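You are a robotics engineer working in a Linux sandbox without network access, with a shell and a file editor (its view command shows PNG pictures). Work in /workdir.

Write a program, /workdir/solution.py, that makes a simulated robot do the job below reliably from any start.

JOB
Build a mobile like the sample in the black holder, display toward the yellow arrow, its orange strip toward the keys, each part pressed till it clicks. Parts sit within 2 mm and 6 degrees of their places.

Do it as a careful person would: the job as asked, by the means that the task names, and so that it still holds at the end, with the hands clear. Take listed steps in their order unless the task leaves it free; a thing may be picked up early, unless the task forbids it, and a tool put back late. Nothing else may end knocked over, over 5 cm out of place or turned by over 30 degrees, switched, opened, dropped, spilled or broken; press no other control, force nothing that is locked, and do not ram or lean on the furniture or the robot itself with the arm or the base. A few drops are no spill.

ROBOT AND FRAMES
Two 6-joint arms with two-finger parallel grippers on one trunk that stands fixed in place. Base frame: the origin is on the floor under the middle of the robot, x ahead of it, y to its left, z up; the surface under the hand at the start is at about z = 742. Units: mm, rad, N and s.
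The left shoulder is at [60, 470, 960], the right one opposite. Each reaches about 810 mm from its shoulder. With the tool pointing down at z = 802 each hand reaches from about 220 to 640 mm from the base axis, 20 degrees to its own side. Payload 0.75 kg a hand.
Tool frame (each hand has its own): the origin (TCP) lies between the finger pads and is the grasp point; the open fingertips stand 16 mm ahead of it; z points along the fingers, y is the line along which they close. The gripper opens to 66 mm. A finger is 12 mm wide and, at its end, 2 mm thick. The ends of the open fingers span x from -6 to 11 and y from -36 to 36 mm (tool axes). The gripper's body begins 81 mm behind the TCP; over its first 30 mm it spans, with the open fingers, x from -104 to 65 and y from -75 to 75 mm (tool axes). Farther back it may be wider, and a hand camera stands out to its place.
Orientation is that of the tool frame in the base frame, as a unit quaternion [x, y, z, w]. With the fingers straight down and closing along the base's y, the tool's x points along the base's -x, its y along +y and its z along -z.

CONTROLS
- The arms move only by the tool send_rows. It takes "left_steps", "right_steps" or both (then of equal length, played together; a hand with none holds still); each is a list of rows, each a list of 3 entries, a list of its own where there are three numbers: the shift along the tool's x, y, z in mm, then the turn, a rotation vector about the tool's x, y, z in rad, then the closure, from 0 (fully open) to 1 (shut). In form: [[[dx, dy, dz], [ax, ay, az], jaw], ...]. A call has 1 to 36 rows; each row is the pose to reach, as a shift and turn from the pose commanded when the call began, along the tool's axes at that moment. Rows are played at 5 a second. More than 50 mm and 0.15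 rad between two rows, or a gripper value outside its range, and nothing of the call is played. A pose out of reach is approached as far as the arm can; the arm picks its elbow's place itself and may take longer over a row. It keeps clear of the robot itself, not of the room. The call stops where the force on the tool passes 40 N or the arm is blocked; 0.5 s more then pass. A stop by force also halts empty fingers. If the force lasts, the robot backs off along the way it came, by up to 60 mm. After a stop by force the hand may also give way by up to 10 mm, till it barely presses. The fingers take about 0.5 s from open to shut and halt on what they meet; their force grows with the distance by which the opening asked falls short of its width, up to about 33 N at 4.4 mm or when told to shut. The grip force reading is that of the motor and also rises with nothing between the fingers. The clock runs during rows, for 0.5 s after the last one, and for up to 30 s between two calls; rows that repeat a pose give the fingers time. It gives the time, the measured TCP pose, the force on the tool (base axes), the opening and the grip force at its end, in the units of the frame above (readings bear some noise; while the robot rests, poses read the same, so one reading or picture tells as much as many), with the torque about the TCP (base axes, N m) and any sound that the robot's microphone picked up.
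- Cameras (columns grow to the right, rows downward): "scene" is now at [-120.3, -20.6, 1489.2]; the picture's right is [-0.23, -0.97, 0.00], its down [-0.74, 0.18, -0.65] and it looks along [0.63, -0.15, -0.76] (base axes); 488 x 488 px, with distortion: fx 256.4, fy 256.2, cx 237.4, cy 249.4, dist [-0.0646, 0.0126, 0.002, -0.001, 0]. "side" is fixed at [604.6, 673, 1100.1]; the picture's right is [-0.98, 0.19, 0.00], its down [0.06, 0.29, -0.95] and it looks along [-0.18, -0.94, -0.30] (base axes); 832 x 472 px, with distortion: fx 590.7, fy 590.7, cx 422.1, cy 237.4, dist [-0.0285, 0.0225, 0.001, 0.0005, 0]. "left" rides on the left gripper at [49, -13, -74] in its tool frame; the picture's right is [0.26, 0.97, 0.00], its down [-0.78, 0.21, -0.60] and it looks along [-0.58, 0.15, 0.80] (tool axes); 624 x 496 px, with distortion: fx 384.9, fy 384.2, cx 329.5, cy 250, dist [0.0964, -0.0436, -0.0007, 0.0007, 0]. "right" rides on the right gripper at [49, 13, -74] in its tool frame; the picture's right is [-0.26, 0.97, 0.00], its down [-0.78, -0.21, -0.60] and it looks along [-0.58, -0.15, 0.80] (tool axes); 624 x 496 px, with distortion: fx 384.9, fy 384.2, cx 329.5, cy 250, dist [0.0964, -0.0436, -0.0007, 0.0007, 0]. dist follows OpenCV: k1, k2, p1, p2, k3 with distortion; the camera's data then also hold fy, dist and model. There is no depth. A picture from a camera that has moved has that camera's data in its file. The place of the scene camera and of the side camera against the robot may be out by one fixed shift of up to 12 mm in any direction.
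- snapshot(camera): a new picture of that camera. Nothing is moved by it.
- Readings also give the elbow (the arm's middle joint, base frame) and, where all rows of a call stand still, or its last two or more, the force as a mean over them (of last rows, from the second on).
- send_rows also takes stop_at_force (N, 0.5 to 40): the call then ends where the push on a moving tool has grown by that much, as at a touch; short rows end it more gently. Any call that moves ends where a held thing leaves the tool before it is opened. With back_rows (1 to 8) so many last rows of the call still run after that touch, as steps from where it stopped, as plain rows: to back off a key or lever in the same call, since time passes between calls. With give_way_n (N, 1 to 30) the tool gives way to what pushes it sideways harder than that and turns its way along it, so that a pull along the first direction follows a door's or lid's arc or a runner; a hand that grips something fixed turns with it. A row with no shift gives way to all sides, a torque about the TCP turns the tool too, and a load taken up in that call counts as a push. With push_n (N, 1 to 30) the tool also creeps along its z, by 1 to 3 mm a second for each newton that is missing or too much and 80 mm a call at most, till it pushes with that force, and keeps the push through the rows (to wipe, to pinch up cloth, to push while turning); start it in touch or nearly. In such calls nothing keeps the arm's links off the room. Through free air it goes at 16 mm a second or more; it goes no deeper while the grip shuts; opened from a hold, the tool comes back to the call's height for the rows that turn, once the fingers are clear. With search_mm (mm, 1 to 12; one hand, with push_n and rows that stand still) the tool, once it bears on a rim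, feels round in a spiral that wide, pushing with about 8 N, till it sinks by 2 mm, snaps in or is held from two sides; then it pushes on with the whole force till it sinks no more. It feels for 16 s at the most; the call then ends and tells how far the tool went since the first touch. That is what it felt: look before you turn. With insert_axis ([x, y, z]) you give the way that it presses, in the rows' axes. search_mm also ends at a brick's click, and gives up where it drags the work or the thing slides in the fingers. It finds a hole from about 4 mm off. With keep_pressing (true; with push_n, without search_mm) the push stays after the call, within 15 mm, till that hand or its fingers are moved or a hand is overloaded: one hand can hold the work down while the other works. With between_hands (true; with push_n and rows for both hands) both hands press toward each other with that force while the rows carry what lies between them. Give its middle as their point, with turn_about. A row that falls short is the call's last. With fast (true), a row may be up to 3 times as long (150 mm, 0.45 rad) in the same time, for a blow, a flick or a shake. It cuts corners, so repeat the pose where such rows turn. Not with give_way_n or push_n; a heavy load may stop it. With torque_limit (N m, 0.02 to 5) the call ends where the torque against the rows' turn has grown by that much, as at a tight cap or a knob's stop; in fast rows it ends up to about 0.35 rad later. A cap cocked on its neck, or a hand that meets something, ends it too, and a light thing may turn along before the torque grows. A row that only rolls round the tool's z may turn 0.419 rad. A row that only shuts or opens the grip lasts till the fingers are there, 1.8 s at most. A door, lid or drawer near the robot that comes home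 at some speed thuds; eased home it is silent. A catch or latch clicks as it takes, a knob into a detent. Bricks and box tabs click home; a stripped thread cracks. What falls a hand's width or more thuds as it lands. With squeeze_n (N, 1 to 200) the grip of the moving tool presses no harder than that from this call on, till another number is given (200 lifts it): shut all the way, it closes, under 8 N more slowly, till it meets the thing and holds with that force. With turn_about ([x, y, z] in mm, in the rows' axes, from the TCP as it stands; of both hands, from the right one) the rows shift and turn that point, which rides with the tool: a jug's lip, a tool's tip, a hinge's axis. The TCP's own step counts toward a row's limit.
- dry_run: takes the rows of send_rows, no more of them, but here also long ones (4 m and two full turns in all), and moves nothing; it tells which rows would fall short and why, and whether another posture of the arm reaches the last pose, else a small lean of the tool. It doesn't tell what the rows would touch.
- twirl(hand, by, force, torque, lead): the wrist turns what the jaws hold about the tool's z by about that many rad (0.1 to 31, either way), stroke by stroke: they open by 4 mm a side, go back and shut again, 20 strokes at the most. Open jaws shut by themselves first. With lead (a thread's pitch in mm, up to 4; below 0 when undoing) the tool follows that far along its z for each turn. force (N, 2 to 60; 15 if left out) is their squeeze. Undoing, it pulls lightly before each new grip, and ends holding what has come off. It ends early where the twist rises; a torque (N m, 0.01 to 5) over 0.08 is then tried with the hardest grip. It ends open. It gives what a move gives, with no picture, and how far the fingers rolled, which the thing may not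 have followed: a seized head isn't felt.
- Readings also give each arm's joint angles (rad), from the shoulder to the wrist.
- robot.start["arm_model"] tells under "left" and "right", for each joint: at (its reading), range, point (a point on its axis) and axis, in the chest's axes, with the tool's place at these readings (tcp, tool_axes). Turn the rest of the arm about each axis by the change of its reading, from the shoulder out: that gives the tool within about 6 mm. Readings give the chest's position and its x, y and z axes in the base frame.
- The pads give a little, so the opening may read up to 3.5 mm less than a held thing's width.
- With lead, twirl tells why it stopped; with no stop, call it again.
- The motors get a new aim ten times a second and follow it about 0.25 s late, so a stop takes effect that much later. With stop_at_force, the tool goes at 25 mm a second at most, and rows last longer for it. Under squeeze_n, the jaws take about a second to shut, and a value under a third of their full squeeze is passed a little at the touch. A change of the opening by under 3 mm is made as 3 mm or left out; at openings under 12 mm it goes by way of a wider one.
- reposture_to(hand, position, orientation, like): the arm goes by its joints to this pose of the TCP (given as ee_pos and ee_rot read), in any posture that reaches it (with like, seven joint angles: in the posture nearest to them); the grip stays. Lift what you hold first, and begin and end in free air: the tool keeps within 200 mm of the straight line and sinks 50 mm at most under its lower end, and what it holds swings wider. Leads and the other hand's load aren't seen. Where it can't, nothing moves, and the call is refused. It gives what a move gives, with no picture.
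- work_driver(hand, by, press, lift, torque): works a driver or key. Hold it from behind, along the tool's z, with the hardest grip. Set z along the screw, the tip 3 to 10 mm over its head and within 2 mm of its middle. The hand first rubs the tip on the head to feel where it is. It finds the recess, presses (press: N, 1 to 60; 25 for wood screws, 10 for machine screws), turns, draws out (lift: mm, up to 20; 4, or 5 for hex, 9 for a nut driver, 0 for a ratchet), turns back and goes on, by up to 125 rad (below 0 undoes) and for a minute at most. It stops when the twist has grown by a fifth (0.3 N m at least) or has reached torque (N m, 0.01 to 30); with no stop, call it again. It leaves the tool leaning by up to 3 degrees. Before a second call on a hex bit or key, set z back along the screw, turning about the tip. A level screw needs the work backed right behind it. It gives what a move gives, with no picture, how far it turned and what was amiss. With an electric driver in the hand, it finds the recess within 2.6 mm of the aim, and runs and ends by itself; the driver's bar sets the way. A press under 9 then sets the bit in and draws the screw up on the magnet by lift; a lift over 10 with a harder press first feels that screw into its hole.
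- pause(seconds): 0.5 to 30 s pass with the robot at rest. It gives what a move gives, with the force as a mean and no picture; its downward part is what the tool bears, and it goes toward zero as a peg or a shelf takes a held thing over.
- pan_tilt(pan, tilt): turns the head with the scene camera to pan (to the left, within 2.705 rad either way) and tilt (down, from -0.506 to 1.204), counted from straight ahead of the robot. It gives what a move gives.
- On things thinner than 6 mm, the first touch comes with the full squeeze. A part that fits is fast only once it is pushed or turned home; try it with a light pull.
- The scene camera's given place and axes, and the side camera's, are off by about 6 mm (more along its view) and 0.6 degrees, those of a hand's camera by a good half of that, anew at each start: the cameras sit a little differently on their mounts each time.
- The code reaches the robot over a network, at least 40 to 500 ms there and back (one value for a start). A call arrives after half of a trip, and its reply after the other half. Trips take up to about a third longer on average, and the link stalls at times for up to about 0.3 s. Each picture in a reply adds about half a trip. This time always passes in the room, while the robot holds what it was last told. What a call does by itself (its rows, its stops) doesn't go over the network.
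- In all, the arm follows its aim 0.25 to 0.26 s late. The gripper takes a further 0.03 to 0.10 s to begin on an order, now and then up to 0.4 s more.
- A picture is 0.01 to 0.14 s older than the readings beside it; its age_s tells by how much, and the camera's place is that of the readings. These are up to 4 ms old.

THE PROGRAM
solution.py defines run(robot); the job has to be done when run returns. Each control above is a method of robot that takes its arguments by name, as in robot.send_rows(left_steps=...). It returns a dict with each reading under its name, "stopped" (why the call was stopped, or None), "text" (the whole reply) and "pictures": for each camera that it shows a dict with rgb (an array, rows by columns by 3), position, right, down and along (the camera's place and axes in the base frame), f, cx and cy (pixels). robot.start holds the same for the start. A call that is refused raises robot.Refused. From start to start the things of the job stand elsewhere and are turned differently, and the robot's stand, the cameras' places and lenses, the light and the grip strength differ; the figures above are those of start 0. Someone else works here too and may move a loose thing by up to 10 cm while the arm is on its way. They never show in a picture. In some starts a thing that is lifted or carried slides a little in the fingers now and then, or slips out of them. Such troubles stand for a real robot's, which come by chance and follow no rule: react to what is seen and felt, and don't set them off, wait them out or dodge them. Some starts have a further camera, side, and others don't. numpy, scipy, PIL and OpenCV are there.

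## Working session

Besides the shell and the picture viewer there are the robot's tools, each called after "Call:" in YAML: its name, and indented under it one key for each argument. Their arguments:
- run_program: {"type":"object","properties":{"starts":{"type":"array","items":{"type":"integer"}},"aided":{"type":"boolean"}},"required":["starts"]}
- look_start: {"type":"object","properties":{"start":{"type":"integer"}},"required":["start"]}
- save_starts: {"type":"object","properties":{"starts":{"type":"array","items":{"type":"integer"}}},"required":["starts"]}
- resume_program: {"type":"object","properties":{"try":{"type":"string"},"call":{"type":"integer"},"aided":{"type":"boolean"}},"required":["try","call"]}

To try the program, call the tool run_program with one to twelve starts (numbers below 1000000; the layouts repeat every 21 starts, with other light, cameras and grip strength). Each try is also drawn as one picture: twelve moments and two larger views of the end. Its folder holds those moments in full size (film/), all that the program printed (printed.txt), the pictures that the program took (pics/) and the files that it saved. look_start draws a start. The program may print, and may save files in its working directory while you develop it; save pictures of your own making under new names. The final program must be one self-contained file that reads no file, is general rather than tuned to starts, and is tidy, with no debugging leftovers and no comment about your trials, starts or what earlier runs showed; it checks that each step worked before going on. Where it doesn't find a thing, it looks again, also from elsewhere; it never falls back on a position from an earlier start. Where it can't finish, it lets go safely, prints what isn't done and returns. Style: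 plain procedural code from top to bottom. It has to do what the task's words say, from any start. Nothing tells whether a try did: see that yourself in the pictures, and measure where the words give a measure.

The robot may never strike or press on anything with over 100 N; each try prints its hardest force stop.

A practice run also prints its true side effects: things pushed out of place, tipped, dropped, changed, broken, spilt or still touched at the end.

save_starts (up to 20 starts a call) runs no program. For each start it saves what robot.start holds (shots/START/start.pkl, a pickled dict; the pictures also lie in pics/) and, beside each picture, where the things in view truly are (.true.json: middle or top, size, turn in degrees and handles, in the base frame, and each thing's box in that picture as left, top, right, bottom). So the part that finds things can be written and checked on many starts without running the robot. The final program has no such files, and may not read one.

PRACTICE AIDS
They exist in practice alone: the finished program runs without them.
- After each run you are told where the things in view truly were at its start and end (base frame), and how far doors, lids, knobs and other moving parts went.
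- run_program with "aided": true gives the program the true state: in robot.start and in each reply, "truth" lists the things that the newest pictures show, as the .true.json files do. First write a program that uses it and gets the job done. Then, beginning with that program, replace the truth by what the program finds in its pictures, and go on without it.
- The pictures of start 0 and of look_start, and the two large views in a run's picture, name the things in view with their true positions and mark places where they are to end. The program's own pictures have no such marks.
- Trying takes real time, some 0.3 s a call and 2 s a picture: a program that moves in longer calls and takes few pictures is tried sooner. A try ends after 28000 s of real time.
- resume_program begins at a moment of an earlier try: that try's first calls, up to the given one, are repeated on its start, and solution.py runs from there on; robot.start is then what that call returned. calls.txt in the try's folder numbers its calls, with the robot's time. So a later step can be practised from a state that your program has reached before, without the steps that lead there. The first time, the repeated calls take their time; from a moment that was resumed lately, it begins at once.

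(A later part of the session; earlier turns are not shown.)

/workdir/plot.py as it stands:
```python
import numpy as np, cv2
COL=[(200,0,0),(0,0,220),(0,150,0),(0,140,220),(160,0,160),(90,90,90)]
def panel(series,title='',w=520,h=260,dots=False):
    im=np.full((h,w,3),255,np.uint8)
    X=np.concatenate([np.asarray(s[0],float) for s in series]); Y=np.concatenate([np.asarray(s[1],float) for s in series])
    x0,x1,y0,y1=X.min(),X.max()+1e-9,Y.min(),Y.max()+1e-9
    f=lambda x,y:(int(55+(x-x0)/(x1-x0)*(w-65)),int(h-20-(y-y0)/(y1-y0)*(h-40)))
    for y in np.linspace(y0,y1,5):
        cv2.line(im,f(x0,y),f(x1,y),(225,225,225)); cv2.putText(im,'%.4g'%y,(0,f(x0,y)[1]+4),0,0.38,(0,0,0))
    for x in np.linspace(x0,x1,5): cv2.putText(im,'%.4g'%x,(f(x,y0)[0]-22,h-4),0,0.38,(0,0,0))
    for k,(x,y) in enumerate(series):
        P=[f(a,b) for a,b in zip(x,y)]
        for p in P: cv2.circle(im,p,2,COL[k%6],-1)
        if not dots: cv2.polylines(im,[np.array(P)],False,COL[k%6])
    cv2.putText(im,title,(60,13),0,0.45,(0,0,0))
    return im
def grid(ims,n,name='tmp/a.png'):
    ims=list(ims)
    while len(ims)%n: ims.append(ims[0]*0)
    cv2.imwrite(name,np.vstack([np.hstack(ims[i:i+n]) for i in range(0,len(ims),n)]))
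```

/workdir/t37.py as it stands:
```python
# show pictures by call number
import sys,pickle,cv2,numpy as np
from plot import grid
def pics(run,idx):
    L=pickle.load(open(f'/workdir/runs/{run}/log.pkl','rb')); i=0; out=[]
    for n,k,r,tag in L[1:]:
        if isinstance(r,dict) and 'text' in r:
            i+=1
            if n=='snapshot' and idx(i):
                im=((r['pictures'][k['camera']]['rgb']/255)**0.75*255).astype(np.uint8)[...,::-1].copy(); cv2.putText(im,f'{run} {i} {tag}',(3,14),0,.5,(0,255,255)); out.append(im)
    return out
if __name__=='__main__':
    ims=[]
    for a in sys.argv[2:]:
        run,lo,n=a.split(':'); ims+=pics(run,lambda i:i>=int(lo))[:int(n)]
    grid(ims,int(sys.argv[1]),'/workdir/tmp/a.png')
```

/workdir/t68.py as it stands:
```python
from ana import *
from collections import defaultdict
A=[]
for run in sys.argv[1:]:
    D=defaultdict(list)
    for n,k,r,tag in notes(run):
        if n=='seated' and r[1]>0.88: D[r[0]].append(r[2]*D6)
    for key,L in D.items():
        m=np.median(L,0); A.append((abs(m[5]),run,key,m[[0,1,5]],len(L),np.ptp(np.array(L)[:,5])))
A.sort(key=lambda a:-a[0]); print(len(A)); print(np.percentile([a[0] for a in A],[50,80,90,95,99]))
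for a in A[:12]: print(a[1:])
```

Call:
run_program:
  starts: [112,113,114,115,116,117,118,119,120,121,122,123]
  aided: true

```text
start 112: the program ran to its end; ended at 1530 s after 972 calls; force stops 0; side effects: none; picture: runs/028_start112/film.png
truly, at the start (base frame, mm): keypad phone body middle [376.0, 62.0, 749.0], turned -80.0 degrees; small display middle [560.0, 117.0, 755.0], turned -108.0 degrees; call keycap middle [484.0, -251.0, 745.0], turned -127.0 degrees; end keycap middle [528.0, -288.0, 745.0], turned -68.0 degrees; one keycap middle [580.0, -423.0, 745.0], turned 33.0 degrees; two keycap middle [549.0, -240.0, 745.0], turned -85.0 degrees; four keycap middle [411.0, -114.0, 745.0], turned -160.0 degrees; five keycap middle [351.0, -185.0, 745.0], turned 15.0 degrees; six keycap middle [480.0, -126.0, 745.0], turned -73.0 degrees; seven keycap middle [392.0, -152.0, 745.0], turned 97.0 degrees; eight keycap middle [487.0, -339.0, 745.0], turned 46.0 degrees; nine keycap middle [407.0, -261.0, 745.0], turned -76.0 degrees; star keycap middle [364.0, -62.0, 745.0], turned 17.0 degrees; zero keycap middle [337.0, -360.0, 745.0], turned -50.0 degrees; hash keycap middle [579.0, -166.0, 745.0], turned -146.0 degrees; red front cover middle [410.0, 221.0, 745.0], turned -96.0 degrees
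truly, at the end (base frame, mm): keypad phone body middle [480.0, -30.0, 763.0], turned -90.0 degrees; small display middle [514.0, -30.0, 765.0], turned -90.0 degrees; call keycap middle [480.0, -14.0, 767.0], turned -96.0 degrees; end keycap middle [480.0, -47.0, 767.0], turned -95.0 degrees; one keycap middle [467.0, -14.0, 767.0], turned -84.0 degrees; two keycap middle [467.0, -30.0, 767.0], turned -85.0 degrees; three keycap middle [467.0, -47.0, 767.0], turned -96.0 degrees; four keycap middle [454.0, -14.0, 767.0], turned -84.0 degrees; five keycap middle [454.0, -30.0, 767.0], turned -94.0 degrees; six keycap middle [454.0, -47.0, 767.0], turned -84.0 degrees; seven keycap middle [441.0, -14.0, 767.0], turned -84.0 degrees; eight keycap middle [441.0, -30.0, 767.0], turned -95.0 degrees; nine keycap middle [441.0, -47.0, 767.0], turned -84.0 degrees; star keycap middle [428.0, -14.0, 767.0], turned -85.0 degrees; zero keycap middle [428.0, -30.0, 767.0], turned -85.0 degrees; hash keycap middle [428.0, -47.0, 767.0], turned -96.0 degrees
  [scenario] twist
calls 972 real 1485s cpu 165s

start 113: the program ran to its end; ended at 2169 s after 1144 calls; force stops 0; side effects: none; picture: runs/028_start113/film.png
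truly, at the start (base frame, mm): keypad phone body middle [379.0, 112.0, 749.0], turned -108.0 degrees; small display middle [531.0, 151.0, 755.0], turned -128.0 degrees; call keycap middle [594.0, -77.0, 745.0], turned 148.0 degrees; end keycap middle [324.0, -239.0, 745.0], turned -169.0 degrees; one keycap middle [432.0, -117.0, 745.0], turned 13.0 degrees; two keycap middle [442.0, -385.0, 745.0], turned -173.0 degrees; three keycap middle [314.0, -270.0, 745.0], turned -100.0 degrees; four keycap middle [351.0, -86.0, 745.0], turned 65.0 degrees; five keycap middle [363.0, -182.0, 745.0], turned -169.0 degrees; six keycap middle [396.0, -321.0, 745.0], turned 69.0 degrees; seven keycap middle [494.0, -167.0, 745.0], turned -143.0 degrees; eight keycap middle [479.0, -206.0, 745.0], turned 76.0 degrees; nine keycap middle [475.0, -416.0, 745.0], turned -117.0 degrees; star keycap middle [335.0, -37.0, 745.0], turned 63.0 degrees; zero keycap middle [346.0, -397.0, 745.0], turned 107.0 degrees; hash keycap middle [297.0, -162.0, 745.0], turned 124.0 degrees
truly, at the end (base frame, mm): keypad phone body middle [480.0, -30.0, 763.0], turned -90.0 degrees; small display middle [514.0, -30.0, 765.0], turned -89.0 degrees; call keycap middle [480.0, -13.0, 767.0], turned -89.0 degrees; end keycap middle [480.0, -46.0, 767.0], turned -91.0 degrees; one keycap middle [467.0, -13.0, 767.0], turned -90.0 degrees; two keycap middle [467.0, -30.0, 767.0], turned -90.0 degrees; three keycap middle [467.0, -46.0, 767.0], turned -90.0 degrees; four keycap middle [454.0, -13.0, 767.0], turned -90.0 degrees; five keycap middle [454.0, -30.0, 767.0], turned -90.0 degrees; six keycap middle [454.0, -46.0, 767.0], turned -90.0 degrees; seven keycap middle [441.0, -13.0, 767.0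], turned -91.0 degrees; eight keycap middle [441.0, -30.0, 767.0], turned -90.0 degrees; nine keycap middle [441.0, -46.0, 767.0], turned -91.0 degrees; star keycap middle [428.0, -13.0, 767.0], turned -89.0 degrees; zero keycap middle [428.0, -30.0, 767.0], turned -90.0 degrees; hash keycap middle [428.0, -46.0, 767.0], turned -88.0 degrees
  [scenario] offmat
  [scenario] moved 6 call 428
  [scenario] moved 1 call 601
  [scenario] moved 9 call 818
calls 1144 real 2184s cpu 279s

start 114: the program crashed; ended at 479 s after 245 calls; force stops 0; side effects: none; picture: runs/028_start114/film.png
truly, at the start (base frame, mm): keypad phone body middle [372.0, 111.0, 749.0], turned -86.0 degrees; small display middle [530.0, 147.0, 755.0], turned -81.0 degrees; call keycap middle [486.0, -126.0, 745.0], turned 3.0 degrees; end keycap middle [522.0, -209.0, 745.0], turned -36.0 degrees; one keycap middle [518.0, -138.0, 745.0], turned 145.0 degrees; two keycap middle [569.0, 38.0, 745.0], turned 118.0 degrees; three keycap middle [419.0, 44.0, 745.0], turned -45.0 degrees; four keycap middle [352.0, -231.0, 745.0], turned -118.0 degrees; five keycap middle [538.0, -315.0, 745.0], turned 63.0 degrees; six keycap middle [611.0, -334.0, 745.0], turned -64.0 degrees; seven keycap middle [365.0, -49.0, 745.0], turned 115.0 degrees; eight keycap middle [581.0, -68.0, 745.0], turned 66.0 degrees; nine keycap middle [424.0, -229.0, 745.0], turned -130.0 degrees; star keycap middle [575.0, -193.0, 745.0], turned 172.0 degrees; zero keycap middle [481.0, -246.0, 745.0], turned -104.0 degrees; hash keycap middle [363.0, 38.0, 745.0], turned 5.0 degrees
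truly, at the end (base frame, mm): keypad phone body middle [480.0, -30.0, 763.0], turned -90.0 degrees; small display middle [514.0, -30.0, 765.0], turned -91.0 degrees; call keycap middle [480.0, -13.0, 767.0], turned -90.0 degrees; end keycap middle [480.0, -47.0, 767.0], turned -91.0 degrees; one keycap middle [518.0, -138.0, 745.0], turned 145.0 degrees; two keycap middle [569.0, 38.0, 745.0], turned 118.0 degrees; three keycap middle [419.0, 44.0, 745.0], turned -45.0 degrees; four keycap middle [352.0, -231.0, 745.0], turned -118.0 degrees; five keycap middle [538.0, -315.0, 745.0], turned 63.0 degrees; six keycap middle [611.0, -334.0, 745.0], turned -64.0 degrees; seven keycap middle [365.0, -49.0, 745.0], turned 115.0 degrees; eight keycap middle [581.0, -68.0, 745.0], turned 66.0 degrees; nine keycap middle [424.0, -229.0, 745.0], turned -130.0 degrees; star keycap middle [575.0, -193.0, 745.0], turned 172.0 degrees; zero keycap middle [481.0, -246.0, 745.0], turned -104.0 degrees; hash keycap middle [363.0, 38.0, 745.0], turned 5.0 degrees
  [scenario] phone
  [scenario] not there
calls 245 real 519s cpu 74s
Traceback (most recent call last):
  File "solution.py", line 9, in run
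    try: sol.run(spy)
         ~~~~~~~^^^^^
  File "/workdir/sol.py", line 1688, in run
    part.effort or robot.checkpoint(job, part.name)  # dev
                   ~~~~~~~~~~~~~~~~^^^^^^^^^^^^^^^^
  File "/workdir/harness.py", line 39, in checkpoint
    if 'hook' in s.__dict__ and name!='last' and name not in s.__dict__.setdefault('hooked',set()): s.hooked.add(name); s.job=job; s.hook(job,name)
                                                                                                                                   ~~~~~~^^^^^^^^^^
  File "/workdir/scen.py", line 36, in hook
    attempt(job,job.parts[name],review)
    ~~~~~~~^^^^^^^^^^^^^^^^^^^^^^^^^^^^
  File "/workdir/sol.py", line 1641, in attempt
    step(job, part)
    ~~~~^^^^^^^^^^^
  File "/workdir/sol.py", line 1501, in review
    job.overview = look_at(job, working_arm(job), body.place.numbers[:3], reach, novelty)
                                                  ^^^^^^^^^^^^^^^^^^
AttributeError: 'NoneType' object has no attribute 'numbers'

start 115: the program ran to its end; ended at 3682 s after 1568 calls; force stops 3, the hardest at 58 N; side effects: kp six on the floor; kp stock3 was pushed out of place; picture: runs/028_start115/film.png
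truly, at the start (base frame, mm): keypad phone body middle [364.0, 93.0, 749.0], turned -83.0 degrees; small display middle [471.0, 94.0, 755.0], turned -93.0 degrees; call keycap middle [297.0, 9.0, 745.0], turned -46.0 degrees; end keycap middle [587.0, -251.0, 745.0], turned 167.0 degrees; one keycap middle [431.0, -150.0, 745.0], turned 158.0 degrees; two keycap middle [536.0, -137.0, 745.0], turned 81.0 degrees; three keycap middle [406.0, -111.0, 745.0], turned 51.0 degrees; four keycap middle [461.0, -326.0, 745.0], turned -179.0 degrees; five keycap middle [372.0, -291.0, 745.0], turned -10.0 degrees; six keycap middle [420.0, -356.0, 745.0], turned 50.0 degrees; seven keycap middle [342.0, -132.0, 745.0], turned 122.0 degrees; eight keycap middle [466.0, -104.0, 745.0], turned 23.0 degrees; nine keycap middle [467.0, -154.0, 745.0], turned -147.0 degrees; star keycap middle [477.0, -270.0, 745.0], turned 90.0 degrees; zero keycap middle [332.0, -89.0, 745.0], turned -58.0 degrees; hash keycap middle [591.0, -128.0, 745.0], turned 161.0 degrees
truly, at the end (base frame, mm): keypad phone body middle [480.0, -30.0, 763.0], turned -90.0 degrees; small display middle [514.0, -30.0, 765.0], turned -89.0 degrees; end keycap middle [480.0, -47.0, 767.0], turned -91.0 degrees; one keycap middle [467.0, -13.0, 767.0], turned -90.0 degrees; two keycap middle [467.0, -30.0, 767.0], turned -90.0 degrees; three keycap middle [467.0, -47.0, 767.0], turned -89.0 degrees; four keycap middle [454.0, -13.0, 767.0], turned -90.0 degrees; five keycap middle [454.0, -30.0, 767.0], turned -87.0 degrees; six keycap middle [649.0, -408.0, 3.0], turned -171.0 degrees; seven keycap middle [441.0, -13.0, 767.0], turned -90.0 degrees; eight keycap middle [441.0, -30.0, 767.0], turned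 -90.0 degrees; nine keycap middle [441.0, -46.0, 767.0], turned -90.0 degrees; star keycap middle [428.0, -13.0, 767.0], turned -90.0 degrees; zero keycap middle [428.0, -30.0, 767.0], turned -90.0 degrees; hash keycap middle [428.0, -46.0, 767.0], turned -92.0 degrees; red front cover middle [479.0, 213.0, 745.0], turned -114.0 degrees
  [scenario] offmat
  [drop] call call 236
call: the call slipped out of the fingers
  [drop] end call 270
end: the end slipped out of the fingers
  [scenario] moved 6 call 350
6: the fingers did not get down to the 6
6: the right arm was stopped: stopped in row 2 (right hand): the force on the tool passed its limit at 40 N (the readings are from after the stop); the commanded pose is now the measured one
6: the fingers did not get down to the 6
6: the fingers did not get down to the 6
6: the fingers did not get down to the 6
6: the fingers did not get down to the 6
6: the fingers did not get down to the 6
6: the fingers did not get down to the 6
6: the fingers did not get down to the 6
6: the fingers did not get down to the 6
  [scenario] moved 1 call 574
1: the fingers missed the 1
1: the fingers did not get down to the 1
1: the fingers did not get down to the 1
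1: the fingers did not get down to the 1
1: the fingers did not get down to the 1
1: the right arm was stopped: stopped in row 2 (right hand): the force on the tool passed its limit at 49 N (the readings are from after the stop); the commanded pose is now the measured one
1: the fingers did not get down to the 1
1: the right arm was stopped: stopped in row 1 (right hand): the force on the tool passed its limit at 58 N (the readings are from after the stop); the commanded pose is now the measured one
1: the fingers did not get down to the 1
1: the fingers did not get down to the 1
  [drop] 3 call 689
3: the 3 slipped out of the fingers
  [scenario] moved 9 call 864
  [drop] 2 call 1068
2: the right arm was stopped: dropped on purpose (practice)
6: the 6 is nowhere to be seen
6: the fingers did not get down to the 6
6: the 6 is nowhere to be seen
Stopped: the 6 could not be fitted. Not fitted: 6, cover
calls 1568 real 3527s cpu 663s

start 116: the program ran to its end; ended at 4218 s after 2004 calls; force stops 1, the hardest at 42 N; side effects: none; picture: runs/028_start116/film.png
truly, at the start (base frame, mm): keypad phone body middle [430.0, 91.0, 749.0], turned 74.0 degrees; small display middle [551.0, 118.0, 755.0], turned -67.0 degrees; call keycap middle [447.0, -106.0, 745.0], turned 61.0 degrees; end keycap middle [410.0, -134.0, 745.0], turned -49.0 degrees; one keycap middle [460.0, -291.0, 745.0], turned -178.0 degrees; two keycap middle [584.0, -299.0, 745.0], turned -27.0 degrees; three keycap middle [619.0, 83.0, 745.0], turned 60.0 degrees; four keycap middle [506.0, -107.0, 745.0], turned 118.0 degrees; five keycap middle [381.0, -250.0, 745.0], turned 62.0 degrees; six keycap middle [641.0, -272.0, 745.0], turned 77.0 degrees; seven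 keycap middle [584.0, -121.0, 745.0], turned -24.0 degrees; eight keycap middle [417.0, -174.0, 745.0], turned 127.0 degrees; nine keycap middle [324.0, 51.0, 745.0], turned -126.0 degrees; star keycap middle [565.0, -171.0, 745.0], turned -179.0 degrees; zero keycap middle [349.0, -298.0, 745.0], turned 79.0 degrees; hash keycap middle [413.0, -258.0, 745.0], turned -59.0 degrees
truly, at the end (base frame, mm): keypad phone body middle [480.0, -30.0, 763.0], turned -90.0 degrees; small display middle [514.0, -30.0, 765.0], turned -90.0 degrees; call keycap middle [480.0, -14.0, 767.0], turned -95.0 degrees; end keycap middle [480.0, -47.0, 766.0], turned -88.0 degrees; one keycap middle [467.0, -14.0, 767.0], turned -86.0 degrees; two keycap middle [467.0, -30.0, 767.0], turned -84.0 degrees; three keycap middle [467.0, -47.0, 768.0], turned -89.0 degrees; four keycap middle [454.0, -14.0, 767.0], turned -84.0 degrees; five keycap middle [454.0, -30.0, 767.0], turned -84.0 degrees; six keycap middle [454.0, -47.0, 767.0], turned -84.0 degrees; seven keycap middle [441.0, -14.0, 767.0], turned -95.0 degrees; eight keycap middle [441.0, -30.0, 767.0], turned -86.0 degrees; nine keycap middle [441.0, -47.0, 767.0], turned -85.0 degrees; star keycap middle [428.0, -14.0, 767.0], turned -96.0 degrees; zero keycap middle [428.0, -30.0, 767.0], turned -96.0 degrees; hash keycap middle [428.0, -47.0, 767.0], turned -84.0 degrees
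  [scenario] twist
  [drop] 4 call 317
4: the 4 slipped out of the fingers
3: the fingers missed the 3
3: the fingers did not get down to the 3
3: the fingers missed the 3
3: the fingers missed the 3
3: the fingers missed the 3
3: the fingers did not get down to the 3
3: the fingers missed the 3
3: the fingers did not get down to the 3
3: the fingers did not get down to the 3
3: the right arm was stopped: stopped in row 2 (right hand): the force on the tool passed its limit at 42 N (the readings are from after the stop); the commanded pose is now the measured one
7: the 7 did not go into its seat
7: the body has left its place during work on the 7
3: the 3 is nowhere to be seen
3: the fingers missed the 3
3: the 3 is nowhere to be seen
Stopped: the 3 could not be fitted. Not fitted: 3, cover
calls 2004 real 3996s cpu 702s

start 117: the program ran to its end; ended at 1692 s after 1082 calls; force stops 0; side effects: none; picture: runs/028_start117/film.png
truly, at the start (base frame, mm): keypad phone body middle [389.0, 84.0, 749.0], turned -89.0 degrees; small display middle [585.0, 104.0, 755.0], turned -90.0 degrees; call keycap middle [339.0, -216.0, 745.0], turned 124.0 degrees; end keycap middle [341.0, 8.0, 745.0], turned 24.0 degrees; one keycap middle [442.0, -428.0, 745.0], turned 162.0 degrees; two keycap middle [499.0, -102.0, 745.0], turned 92.0 degrees; three keycap middle [602.0, -47.0, 745.0], turned 137.0 degrees; four keycap middle [441.0, -387.0, 745.0], turned -162.0 degrees; five keycap middle [511.0, -170.0, 745.0], turned 28.0 degrees; six keycap middle [446.0, -146.0, 745.0], turned -144.0 degrees; seven keycap middle [450.0, -293.0, 745.0], turned 127.0 degrees; eight keycap middle [418.0, -113.0, 745.0], turned -164.0 degrees; nine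 keycap middle [611.0, -164.0, 745.0], turned -168.0 degrees; star keycap middle [562.0, -164.0, 745.0], turned -6.0 degrees; zero keycap middle [339.0, -252.0, 745.0], turned 60.0 degrees; hash keycap middle [340.0, -82.0, 745.0], turned 28.0 degrees
truly, at the end (base frame, mm): keypad phone body middle [480.0, -30.0, 763.0], turned -90.0 degrees; small display middle [514.0, -30.0, 765.0], turned -90.0 degrees; call keycap middle [480.0, -14.0, 767.0], turned -84.0 degrees; end keycap middle [480.0, -47.0, 767.0], turned -95.0 degrees; one keycap middle [467.0, -14.0, 767.0], turned -96.0 degrees; two keycap middle [467.0, -30.0, 767.0], turned -84.0 degrees; three keycap middle [467.0, -47.0, 767.0], turned -95.0 degrees; four keycap middle [454.0, -14.0, 767.0], turned -84.0 degrees; five keycap middle [454.0, -30.0, 767.0], turned -84.0 degrees; six keycap middle [454.0, -47.0, 767.0], turned -84.0 degrees; seven keycap middle [441.0, -14.0, 767.0], turned -96.0 degrees; eight keycap middle [441.0, -30.0, 767.0], turned -84.0 degrees; nine keycap middle [441.0, -47.0, 767.0], turned -96.0 degrees; star keycap middle [428.0, -14.0, 767.0], turned -84.0 degrees; zero keycap middle [428.0, -30.0, 767.0], turned -96.0 degrees; hash keycap middle [428.0, -47.0, 767.0], turned -96.0 degrees
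  [scenario] twist
  [drop] end call 242
end: the end slipped out of the fingers
calls 1082 real 1773s cpu 189s

start 118: the program ran to its end; ended at 1900 s after 1206 calls; force stops 0; side effects: none; picture: runs/028_start118/film.png
truly, at the start (base frame, mm): keypad phone body middle [311.0, -111.0, 749.0], turned -1.0 degrees; small display middle [554.0, 55.0, 755.0], turned -110.0 degrees; call keycap middle [344.0, -317.0, 745.0], turned -60.0 degrees; end keycap middle [595.0, -161.0, 745.0], turned -53.0 degrees; one keycap middle [385.0, -451.0, 745.0], turned -25.0 degrees; two keycap middle [553.0, -106.0, 745.0], turned -174.0 degrees; three keycap middle [548.0, -279.0, 745.0], turned -74.0 degrees; four keycap middle [547.0, -144.0, 745.0], turned -30.0 degrees; five keycap middle [300.0, -7.0, 745.0], turned -100.0 degrees; six keycap middle [349.0, -403.0, 745.0], turned -56.0 degrees; seven keycap middle [390.0, -227.0, 745.0], turned -151.0 degrees; eight keycap middle [496.0, 25.0, 745.0], turned -1.0 degrees; nine keycap middle [396.0, 66.0, 745.0], turned -116.0 degrees; star keycap middle [474.0, -234.0, 745.0], turned 127.0 degrees; zero keycap middle [415.0, -173.0, 745.0], turned -147.0 degrees; hash keycap middle [265.0, -17.0, 745.0], turned -179.0 degrees
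truly, at the end (base frame, mm): keypad phone body middle [430.0, -80.0, 763.0], turned -90.0 degrees; small display middle [464.0, -80.0, 765.0], turned -90.0 degrees; call keycap middle [430.0, -63.0, 767.0], turned -84.0 degrees; end keycap middle [430.0, -97.0, 767.0], turned -96.0 degrees; one keycap middle [417.0, -63.0, 767.0], turned -85.0 degrees; two keycap middle [417.0, -80.0, 767.0], turned -84.0 degrees; three keycap middle [417.0, -97.0, 767.0], turned -84.0 degrees; four keycap middle [404.0, -63.0, 767.0], turned -84.0 degrees; five keycap middle [404.0, -80.0, 767.0], turned -84.0 degrees; six keycap middle [404.0, -97.0, 767.0], turned -86.0 degrees; seven keycap middle [391.0, -63.0, 767.0], turned -96.0 degrees; eight keycap middle [391.0, -80.0, 767.0], turned -84.0 degrees; nine keycap middle [391.0, -97.0, 767.0], turned -96.0 degrees; star keycap middle [378.0, -63.0, 767.0], turned -86.0 degrees; zero keycap middle [378.0, -80.0, 767.0], turned -84.0 degrees; hash keycap middle [378.0, -97.0, 767.0], turned -85.0 degrees
  [scenario] twist
  [drop] 7 call 722
7: the right arm was stopped: dropped on purpose (practice)
9: the 9 did not go into its seat
calls 1206 real 1886s cpu 200s

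start 119: the program ran to its end; ended at 2163 s after 1103 calls; force stops 0; side effects: none; picture: runs/028_start119/film.png
truly, at the start (base frame, mm): keypad phone body middle [278.0, 330.0, 749.0], turned 60.0 degrees; small display middle [370.0, 241.0, 755.0], turned -19.0 degrees; call keycap middle [526.0, 42.0, 745.0], turned 88.0 degrees; end keycap middle [494.0, -159.0, 745.0], turned -36.0 degrees; one keycap middle [573.0, -199.0, 745.0], turned -145.0 degrees; two keycap middle [389.0, -79.0, 745.0], turned -20.0 degrees; three keycap middle [409.0, 190.0, 745.0], turned 85.0 degrees; four keycap middle [573.0, -41.0, 745.0], turned 0.0 degrees; five keycap middle [425.0, -44.0, 745.0], turned -114.0 degrees; six keycap middle [493.0, 129.0, 745.0], turned -78.0 degrees; seven keycap middle [240.0, 41.0, 745.0], turned -27.0 degrees; nine keycap middle [455.0, -133.0, 745.0], turned 175.0 degrees; star keycap middle [329.0, -72.0, 745.0], turned -22.0 degrees; zero keycap middle [235.0, -12.0, 745.0], turned 44.0 degrees; hash keycap middle [541.0, -133.0, 745.0], turned 69.0 degrees; red front cover middle [281.0, 189.0, 745.0], turned 43.0 degrees
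truly, at the end (base frame, mm): keypad phone body middle [396.0, 71.0, 763.0], turned -45.0 degrees; small display middle [420.0, 95.0, 765.0], turned -45.0 degrees; call keycap middle [384.0, 82.0, 767.0], turned -45.0 degrees; end keycap middle [408.0, 59.0, 767.0], turned -45.0 degrees; one keycap middle [375.0, 73.0, 767.0], turned -44.0 degrees; two keycap middle [387.0, 62.0, 767.0], turned -44.0 degrees; three keycap middle [398.0, 50.0, 767.0], turned -46.0 degrees; four keycap middle [366.0, 64.0, 767.0], turned -44.0 degrees; five keycap middle [377.0, 52.0, 767.0], turned -45.0 degrees; six keycap middle [389.0, 41.0, 767.0], turned -43.0 degrees; seven keycap middle [357.0, 55.0, 767.0], turned -44.0 degrees; eight keycap middle [368.0, 43.0, 767.0], turned -46.0 degrees; nine keycap middle [380.0, 31.0, 767.0], turned -45.0 degrees; star keycap middle [347.0, 46.0, 767.0], turned -45.0 degrees; zero keycap middle [359.0, 34.0, 767.0], turned -45.0 degrees; hash keycap middle [371.0, 22.0, 767.0], turned -44.0 degrees
  [scenario] offmat
  [drop] 4 call 297
4: the 4 slipped out of the fingers
  [scenario] no way
  [drop] * call 427
*: the * slipped out of the fingers
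  [scenario] moved 1 call 543
  [scenario] moved 9 call 762
calls 1103 real 2066s cpu 249s

start 120: the program ran to its end; ended at 2839 s after 1315 calls; force stops 0; side effects: none; picture: runs/028_start120/film.png
truly, at the start (base frame, mm): keypad phone body middle [313.0, 36.0, 749.0], turned -42.0 degrees; small display middle [353.0, 153.0, 755.0], turned -34.0 degrees; call keycap middle [608.0, -177.0, 745.0], turned -8.0 degrees; end keycap middle [479.0, 149.0, 745.0], turned 149.0 degrees; one keycap middle [530.0, -82.0, 745.0], turned 92.0 degrees; two keycap middle [315.0, -45.0, 745.0], turned -149.0 degrees; three keycap middle [543.0, -121.0, 745.0], turned -45.0 degrees; four keycap middle [564.0, 27.0, 745.0], turned 95.0 degrees; five keycap middle [406.0, -139.0, 745.0], turned -81.0 degrees; six keycap middle [610.0, -123.0, 745.0], turned -87.0 degrees; seven keycap middle [657.0, -185.0, 745.0], turned 160.0 degrees; eight keycap middle [215.0, 78.0, 745.0], turned 133.0 degrees; nine keycap middle [439.0, 186.0, 745.0], turned 94.0 degrees; star keycap middle [576.0, -235.0, 745.0], turned 92.0 degrees; zero keycap middle [260.0, 101.0, 745.0], turned 122.0 degrees; hash keycap middle [580.0, 71.0, 745.0], turned -23.0 degrees
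truly, at the end (base frame, mm): keypad phone body middle [432.0, 35.0, 763.0], turned -45.0 degrees; small display middle [456.0, 60.0, 765.0], turned -45.0 degrees; call keycap middle [420.0, 47.0, 767.0], turned -45.0 degrees; end keycap middle [443.0, 24.0, 767.0], turned -45.0 degrees; one keycap middle [411.0, 38.0, 767.0], turned -45.0 degrees; two keycap middle [422.0, 26.0, 767.0], turned -45.0 degrees; three keycap middle [434.0, 15.0, 767.0], turned -45.0 degrees; four keycap middle [402.0, 29.0, 767.0], turned -45.0 degrees; five keycap middle [413.0, 17.0, 767.0], turned -46.0 degrees; six keycap middle [425.0, 5.0, 767.0], turned -45.0 degrees; seven keycap middle [392.0, 20.0, 767.0], turned -45.0 degrees; eight keycap middle [404.0, 8.0, 767.0], turned -45.0 degrees; nine keycap middle [416.0, -4.0, 767.0], turned -43.0 degrees; star keycap middle [383.0, 10.0, 767.0], turned -45.0 degrees; zero keycap middle [395.0, -1.0, 767.0], turned -46.0 degrees; hash keycap middle [407.0, -13.0, 767.0], turned -45.0 degrees
  [scenario] phone
  [scenario] moved body call 328
4: the body has left its place during work on the 4
4: the body has left its place during work on the 4
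  [drop] body call 369
body: the body slipped out of the fingers
  [drop] # call 628
#: the # slipped out of the fingers
  [scenario] moved body call 833
7: the body has left its place during work on the 7
7: the body has left its place during work on the 7
  [drop] 0 call 1073
0: the left arm was stopped: dropped on purpose (practice)
calls 1315 real 2571s cpu 336s

start 121: the program ran to its end; ended at 2222 s after 1233 calls; force stops 0; side effects: none; picture: runs/028_start121/film.png
truly, at the start (base frame, mm): keypad phone body middle [313.0, -37.0, 749.0], turned -141.0 degrees; small display middle [419.0, 263.0, 755.0], turned -42.0 degrees; call keycap middle [542.0, -105.0, 745.0], turned 81.0 degrees; end keycap middle [265.0, 63.0, 745.0], turned 19.0 degrees; one keycap middle [547.0, -211.0, 745.0], turned 171.0 degrees; two keycap middle [429.0, -1.0, 745.0], turned 144.0 degrees; three keycap middle [522.0, -75.0, 745.0], turned 139.0 degrees; four keycap middle [392.0, -93.0, 745.0], turned -102.0 degrees; five keycap middle [463.0, -24.0, 745.0], turned -34.0 degrees; six keycap middle [559.0, -138.0, 745.0], turned -94.0 degrees; seven keycap middle [456.0, 24.0, 745.0], turned -44.0 degrees; eight keycap middle [358.0, 159.0, 745.0], turned -67.0 degrees; nine keycap middle [466.0, -130.0, 745.0], turned 148.0 degrees; star keycap middle [596.0, -3.0, 745.0], turned 60.0 degrees; zero keycap middle [510.0, 46.0, 745.0], turned -26.0 degrees; hash keycap middle [304.0, 128.0, 745.0], turned 93.0 degrees
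truly, at the end (base frame, mm): keypad phone body middle [396.0, 70.0, 763.0], turned -45.0 degrees; small display middle [420.0, 94.0, 765.0], turned -45.0 degrees; call keycap middle [385.0, 82.0, 767.0], turned -39.0 degrees; end keycap middle [408.0, 59.0, 767.0], turned -39.0 degrees; one keycap middle [375.0, 73.0, 767.0], turned -51.0 degrees; two keycap middle [387.0, 61.0, 767.0], turned -39.0 degrees; three keycap middle [399.0, 50.0, 767.0], turned -49.0 degrees; four keycap middle [366.0, 64.0, 767.0], turned -51.0 degrees; five keycap middle [378.0, 52.0, 767.0], turned -48.0 degrees; six keycap middle [390.0, 40.0, 767.0], turned -39.0 degrees; seven keycap middle [357.0, 55.0, 767.0], turned -39.0 degrees; eight keycap middle [369.0, 43.0, 767.0], turned -50.0 degrees; nine keycap middle [380.0, 31.0, 767.0], turned -39.0 degrees; star keycap middle [348.0, 45.0, 767.0], turned -42.0 degrees; zero keycap middle [359.0, 34.0, 767.0], turned -49.0 degrees; hash keycap middle [371.0, 22.0, 767.0], turned -39.0 degrees
  [scenario] twist
  [drop] call call 190
call: the call slipped out of the fingers
calls 1233 real 2211s cpu 223s

start 122: the program ran to its end; ended at 2063 s after 1158 calls; force stops 0; side effects: none; picture: runs/028_start122/film.png
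truly, at the start (base frame, mm): keypad phone body middle [344.0, 88.0, 749.0], turned 104.0 degrees; small display middle [500.0, 103.0, 755.0], turned -54.0 degrees; call keycap middle [398.0, -178.0, 745.0], turned 128.0 degrees; end keycap middle [455.0, -318.0, 745.0], turned 122.0 degrees; one keycap middle [371.0, -237.0, 745.0], turned 32.0 degrees; two keycap middle [248.0, 46.0, 745.0], turned -40.0 degrees; three keycap middle [382.0, -114.0, 745.0], turned -84.0 degrees; four keycap middle [259.0, -156.0, 745.0], turned -82.0 degrees; five keycap middle [205.0, -57.0, 745.0], turned 135.0 degrees; six keycap middle [249.0, -2.0, 745.0], turned 148.0 degrees; seven keycap middle [350.0, -272.0, 745.0], turned 57.0 degrees; eight keycap middle [292.0, -124.0, 745.0], turned -121.0 degrees; nine keycap middle [450.0, -259.0, 745.0], turned -14.0 degrees; star keycap middle [524.0, -145.0, 745.0], turned 23.0 degrees; zero keycap middle [225.0, -284.0, 745.0], turned 54.0 degrees; hash keycap middle [446.0, 33.0, 745.0], turned -164.0 degrees
truly, at the end (base frame, mm): keypad phone body middle [380.0, -30.0, 763.0], turned -90.0 degrees; small display middle [414.0, -30.0, 765.0], turned -90.0 degrees; call keycap middle [380.0, -13.0, 767.0], turned -85.0 degrees; end keycap middle [380.0, -46.0, 767.0], turned -96.0 degrees; one keycap middle [367.0, -13.0, 767.0], turned -96.0 degrees; two keycap middle [367.0, -30.0, 767.0], turned -95.0 degrees; three keycap middle [367.0, -46.0, 767.0], turned -96.0 degrees; four keycap middle [354.0, -13.0, 767.0], turned -84.0 degrees; five keycap middle [354.0, -30.0, 767.0], turned -94.0 degrees; six keycap middle [354.0, -46.0, 767.0], turned -84.0 degrees; seven keycap middle [341.0, -13.0, 767.0], turned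 -84.0 degrees; eight keycap middle [341.0, -30.0, 767.0], turned -96.0 degrees; nine keycap middle [341.0, -46.0, 767.0], turned -86.0 degrees; star keycap middle [328.0, -13.0, 767.0], turned -96.0 degrees; zero keycap middle [328.0, -30.0, 767.0], turned -96.0 degrees; hash keycap middle [328.0, -46.0, 767.0], turned -85.0 degrees
  [scenario] twist
#: the # slipped out of the fingers
#: the fingers missed the #
#: the fingers missed the #
#: the fingers missed the #
#: the fingers missed the #
  [drop] 3 call 722
3: the 3 slipped out of the fingers
  [drop] cover call 1134
cover: the cover slipped out of the fingers
calls 1158 real 2002s cpu 233s

start 123: the program ran to its end; ended at 2565 s after 1271 calls; force stops 0; side effects: none; picture: runs/028_start123/film.png
truly, at the start (base frame, mm): keypad phone body middle [305.0, 28.0, 749.0], turned -45.0 degrees; small display middle [387.0, 182.0, 755.0], turned -78.0 degrees; call keycap middle [428.0, -185.0, 745.0], turned 58.0 degrees; end keycap middle [524.0, -316.0, 745.0], turned -87.0 degrees; one keycap middle [541.0, -283.0, 745.0], turned 173.0 degrees; two keycap middle [469.0, 109.0, 745.0], turned -153.0 degrees; three keycap middle [480.0, -156.0, 745.0], turned -178.0 degrees; four keycap middle [566.0, -53.0, 745.0], turned 177.0 degrees; five keycap middle [520.0, -127.0, 745.0], turned 1.0 degrees; six keycap middle [611.0, -74.0, 745.0], turned 67.0 degrees; seven keycap middle [542.0, -152.0, 745.0], turned -52.0 degrees; eight keycap middle [619.0, -212.0, 745.0], turned 167.0 degrees; nine keycap middle [643.0, -154.0, 745.0], turned 127.0 degrees; star keycap middle [615.0, -385.0, 745.0], turned -71.0 degrees; zero keycap middle [506.0, -68.0, 745.0], turned -114.0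 degrees; hash keycap middle [710.0, -198.0, 745.0], turned -106.0 degrees
truly, at the end (base frame, mm): keypad phone body middle [467.0, 0.0, 763.0], turned -45.0 degrees; small display middle [491.0, 24.0, 765.0], turned -45.0 degrees; call keycap middle [455.0, 11.0, 767.0], turned -46.0 degrees; end keycap middle [479.0, -12.0, 767.0], turned -45.0 degrees; one keycap middle [446.0, 2.0, 767.0], turned -45.0 degrees; two keycap middle [458.0, -10.0, 767.0], turned -46.0 degrees; three keycap middle [469.0, -21.0, 767.0], turned -45.0 degrees; four keycap middle [437.0, -7.0, 767.0], turned -44.0 degrees; five keycap middle [448.0, -19.0, 767.0], turned -45.0 degrees; six keycap middle [460.0, -31.0, 767.0], turned -45.0 degrees; seven keycap middle [428.0, -16.0, 767.0], turned -45.0 degrees; eight keycap middle [439.0, -28.0, 767.0], turned -45.0 degrees; nine keycap middle [451.0, -40.0, 767.0], turned -46.0 degrees; star keycap middle [418.0, -25.0, 767.0], turned -45.0 degrees; zero keycap middle [430.0, -37.0, 767.0], turned -44.0 degrees; hash keycap middle [442.0, -49.0, 767.0], turned -45.0 degrees
  [scenario] offmat
  [scenario] moved 6 call 349
6: the 6 slipped out of the fingers
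  [scenario] moved 1 call 599
  [drop] 7 call 726
7: the 7 slipped out of the fingers
  [scenario] no way
  [drop] 5 call 988
5: the 5 slipped out of the fingers
calls 1271 real 2352s cpu 287s
```

```bash
cd /workdir; OPENBLAS_NUM_THREADS=1 python t68.py 028_start112 028_start117 028_start118 028_start121 028_start122;  python ana.py 028_start115 end 6 | cut -c1-250; python ana.py 028_start116 3 7 | cut -c1-330;  python ana.py 028_start122 '#'
```

```text
70
[5.7 5.7 5.7 5.7 5.7]
('028_start121', '2', array([ 0.1, -0. ,  5.7]), 6, np.float64(1.0657003623247228))
('028_start112', 'call', array([ 0. ,  0. , -5.7]), 38, np.float64(1.2612463474273685))
('028_start112', '4', array([0.1, 0. , 5.7]), 32, np.float64(8.881784197001252e-16))
('028_start112', '6', array([0. , 0. , 5.7]), 27, np.float64(1.7763568394002505e-15))
('028_start112', '#', array([-0. ,  0. , -5.7]), 16, np.float64(1.7763568394002505e-15))
('028_start112', '1', array([ 0.1, -0. ,  5.7]), 22, np.float64(8.881784197001252e-16))
('028_start112', '3', array([-0. , -0. , -5.7]), 16, np.float64(1.0975786909461034))
('028_start112', '7', array([0.1, 0. , 5.7]), 16, np.float64(8.881784197001252e-16))
('028_start112', '9', array([-0. ,  0. ,  5.7]), 10, np.float64(8.881784197001252e-16))
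('028_start117', 'call', array([0. , 0.1, 5.7]), 40, np.float64(0.9938137012720105))
('028_start117', '4', array([0.1, 0. , 5.7]), 31, np.float64(1.7763568394002505e-15))
('028_start117', '6', array([-0. ,  0. ,  5.7]), 28, np.float64(1.0881378203630439))

@253 end r! h180 l14 grip(0.9 1.0 0.0)w10.2 L0.93(0.5 0.1 -0.0 -0.0) STOP dropped on purpose (practice) lies(-0.1 0.1 -2.2) t(0.4 -0.1 1.0) 16:1.5*
@350 6 r! h180 l14
@370 6 stray r~ h270 l32 STOP stopped in row 2 (right hand): the force on the tool passed its limit at 40 N (the readings are from after the stop); the commanded pose is now the measured one
@380 6 stray r~ h270 l26
@390 6 stray r~ h270 l26
@400 6 stray r~ h270 l37
@410 6 stray r~ h270 l32
@424 6 stray r~ h270 l26
@432 6 stray r~ h270 l20
@444 6 stray r~ h180 l20
@455 6 stray r~ h270 l14
@1413 6 stray r~ h180 l37

@700 3 l~ h90 l-32 grip(-0.7 0.8 -0.1)w13.9 L0.96(-0.0 0.5 -0.0 0.2)
@733 3 r! h90 l14 grip(-0.2 -0.1 0.8)w13.9 L0.95(-0.4 -0.6 0.0 0.2) in0.0(-0.1 -0.4 -1.2 -0.3)
@777 3 roll stray r~ h90 l41 grip(1.8 0.2 0.2)w0.0
@793 3 stray l~ h90 l-48
@816 3 roll stray r~ h90 l41 grip(0.0 0.4 -0.3)w0.0
@835 3 roll stray r~ h270 l-48 grip(0.1 -0.2 0.8)w0.0
@852 3 roll stray r~ h270 l-48 grip(-1.2 0.2 0.1)w0.0
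@881 3 stray r~ h270 l41
@904 3 roll stray r~ h90 l41 grip(-0.6 0.0 0.4)w0.0
@998 3 stray r~ h270 l26
@1009 3 stray r~ h270 l26
@1032 3 stray r~ h270 l32 STOP stopped in row 2 (right hand): the force on the tool passed its limit at 42 N (the readings are from after the stop); the commanded pose is now the measured one
@1046 7 r! h90 l26 grip(-0.5 -0.9 1.2)w13.9 L0.94(-0.1 -0.7 -0.0 0.3) in0.0(-1.0 -0.2 3.6 0.4) heard: thud L0.94(-0.0 -0.0 -0.0 -0.1) in0.0(0.0 -0.1 3.4 0.0) L0.95(-0.0 0.0 -0.0 -0.2) in0.0(0.0 -0.2 3.1 0.1) L0.94(-0.0 0.0 -0.0 -0.1) in0.0(-0.0 -0.1 3.3 -0.2) L0.95(0.0 -0.0 -0.0 -0.0)
@1269 7 r! h90 l20 grip(0.4 -0.5 0.6)w13.9 L0.93(-0.2 -0.7 -0.0 0.4) in0.0(-0.4 0.1 -0.7 0.0) lies(0.1 0.5 -0.3) t(1.0 0.2 0.3) 16:0.1 24:1.3*
@1791 3 stray r~ h0 l32 grip(0.1 0.5 0.1)w0.0

@453 # l! h90 l8 grip(0.6 -0.4 -0.2)w14.1 STOP stopped in row 16 (left hand): the held thing left the tool; the commanded pose is now the measured one
@477 # stray l~ h270 l8 grip(0.3 -0.4 -0.8)w0.0
@502 # stray l~ h270 l8 grip(0.8 -0.5 -0.2)w0.0
@523 # stray r~ h90 l32 grip(0.8 0.2 0.7)w0.0
@549 # r~ h90 l32 grip(-1.1 -1.4 -1.3)w0.0
@563 # r~ h90 l37 grip(0.2 0.8 1.3)w15.9 L0.90(0.1 -1.0 0.0 -22.9)
@593 # r! h0 l-3 grip(-0.4 -0.6 -0.3)w10.4 L0.95(0.5 0.0 -0.0 -0.0) in0.0(0.2 0.1 -1.6 -0.3) lies(0.1 -0.3 -0.6) t(-0.1 -0.3 0.9) 16:0.5 24:1.7*
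```

```bash
cd /workdir && python t37.py 3 028_start115:350:9
```

```text
(no output)
```

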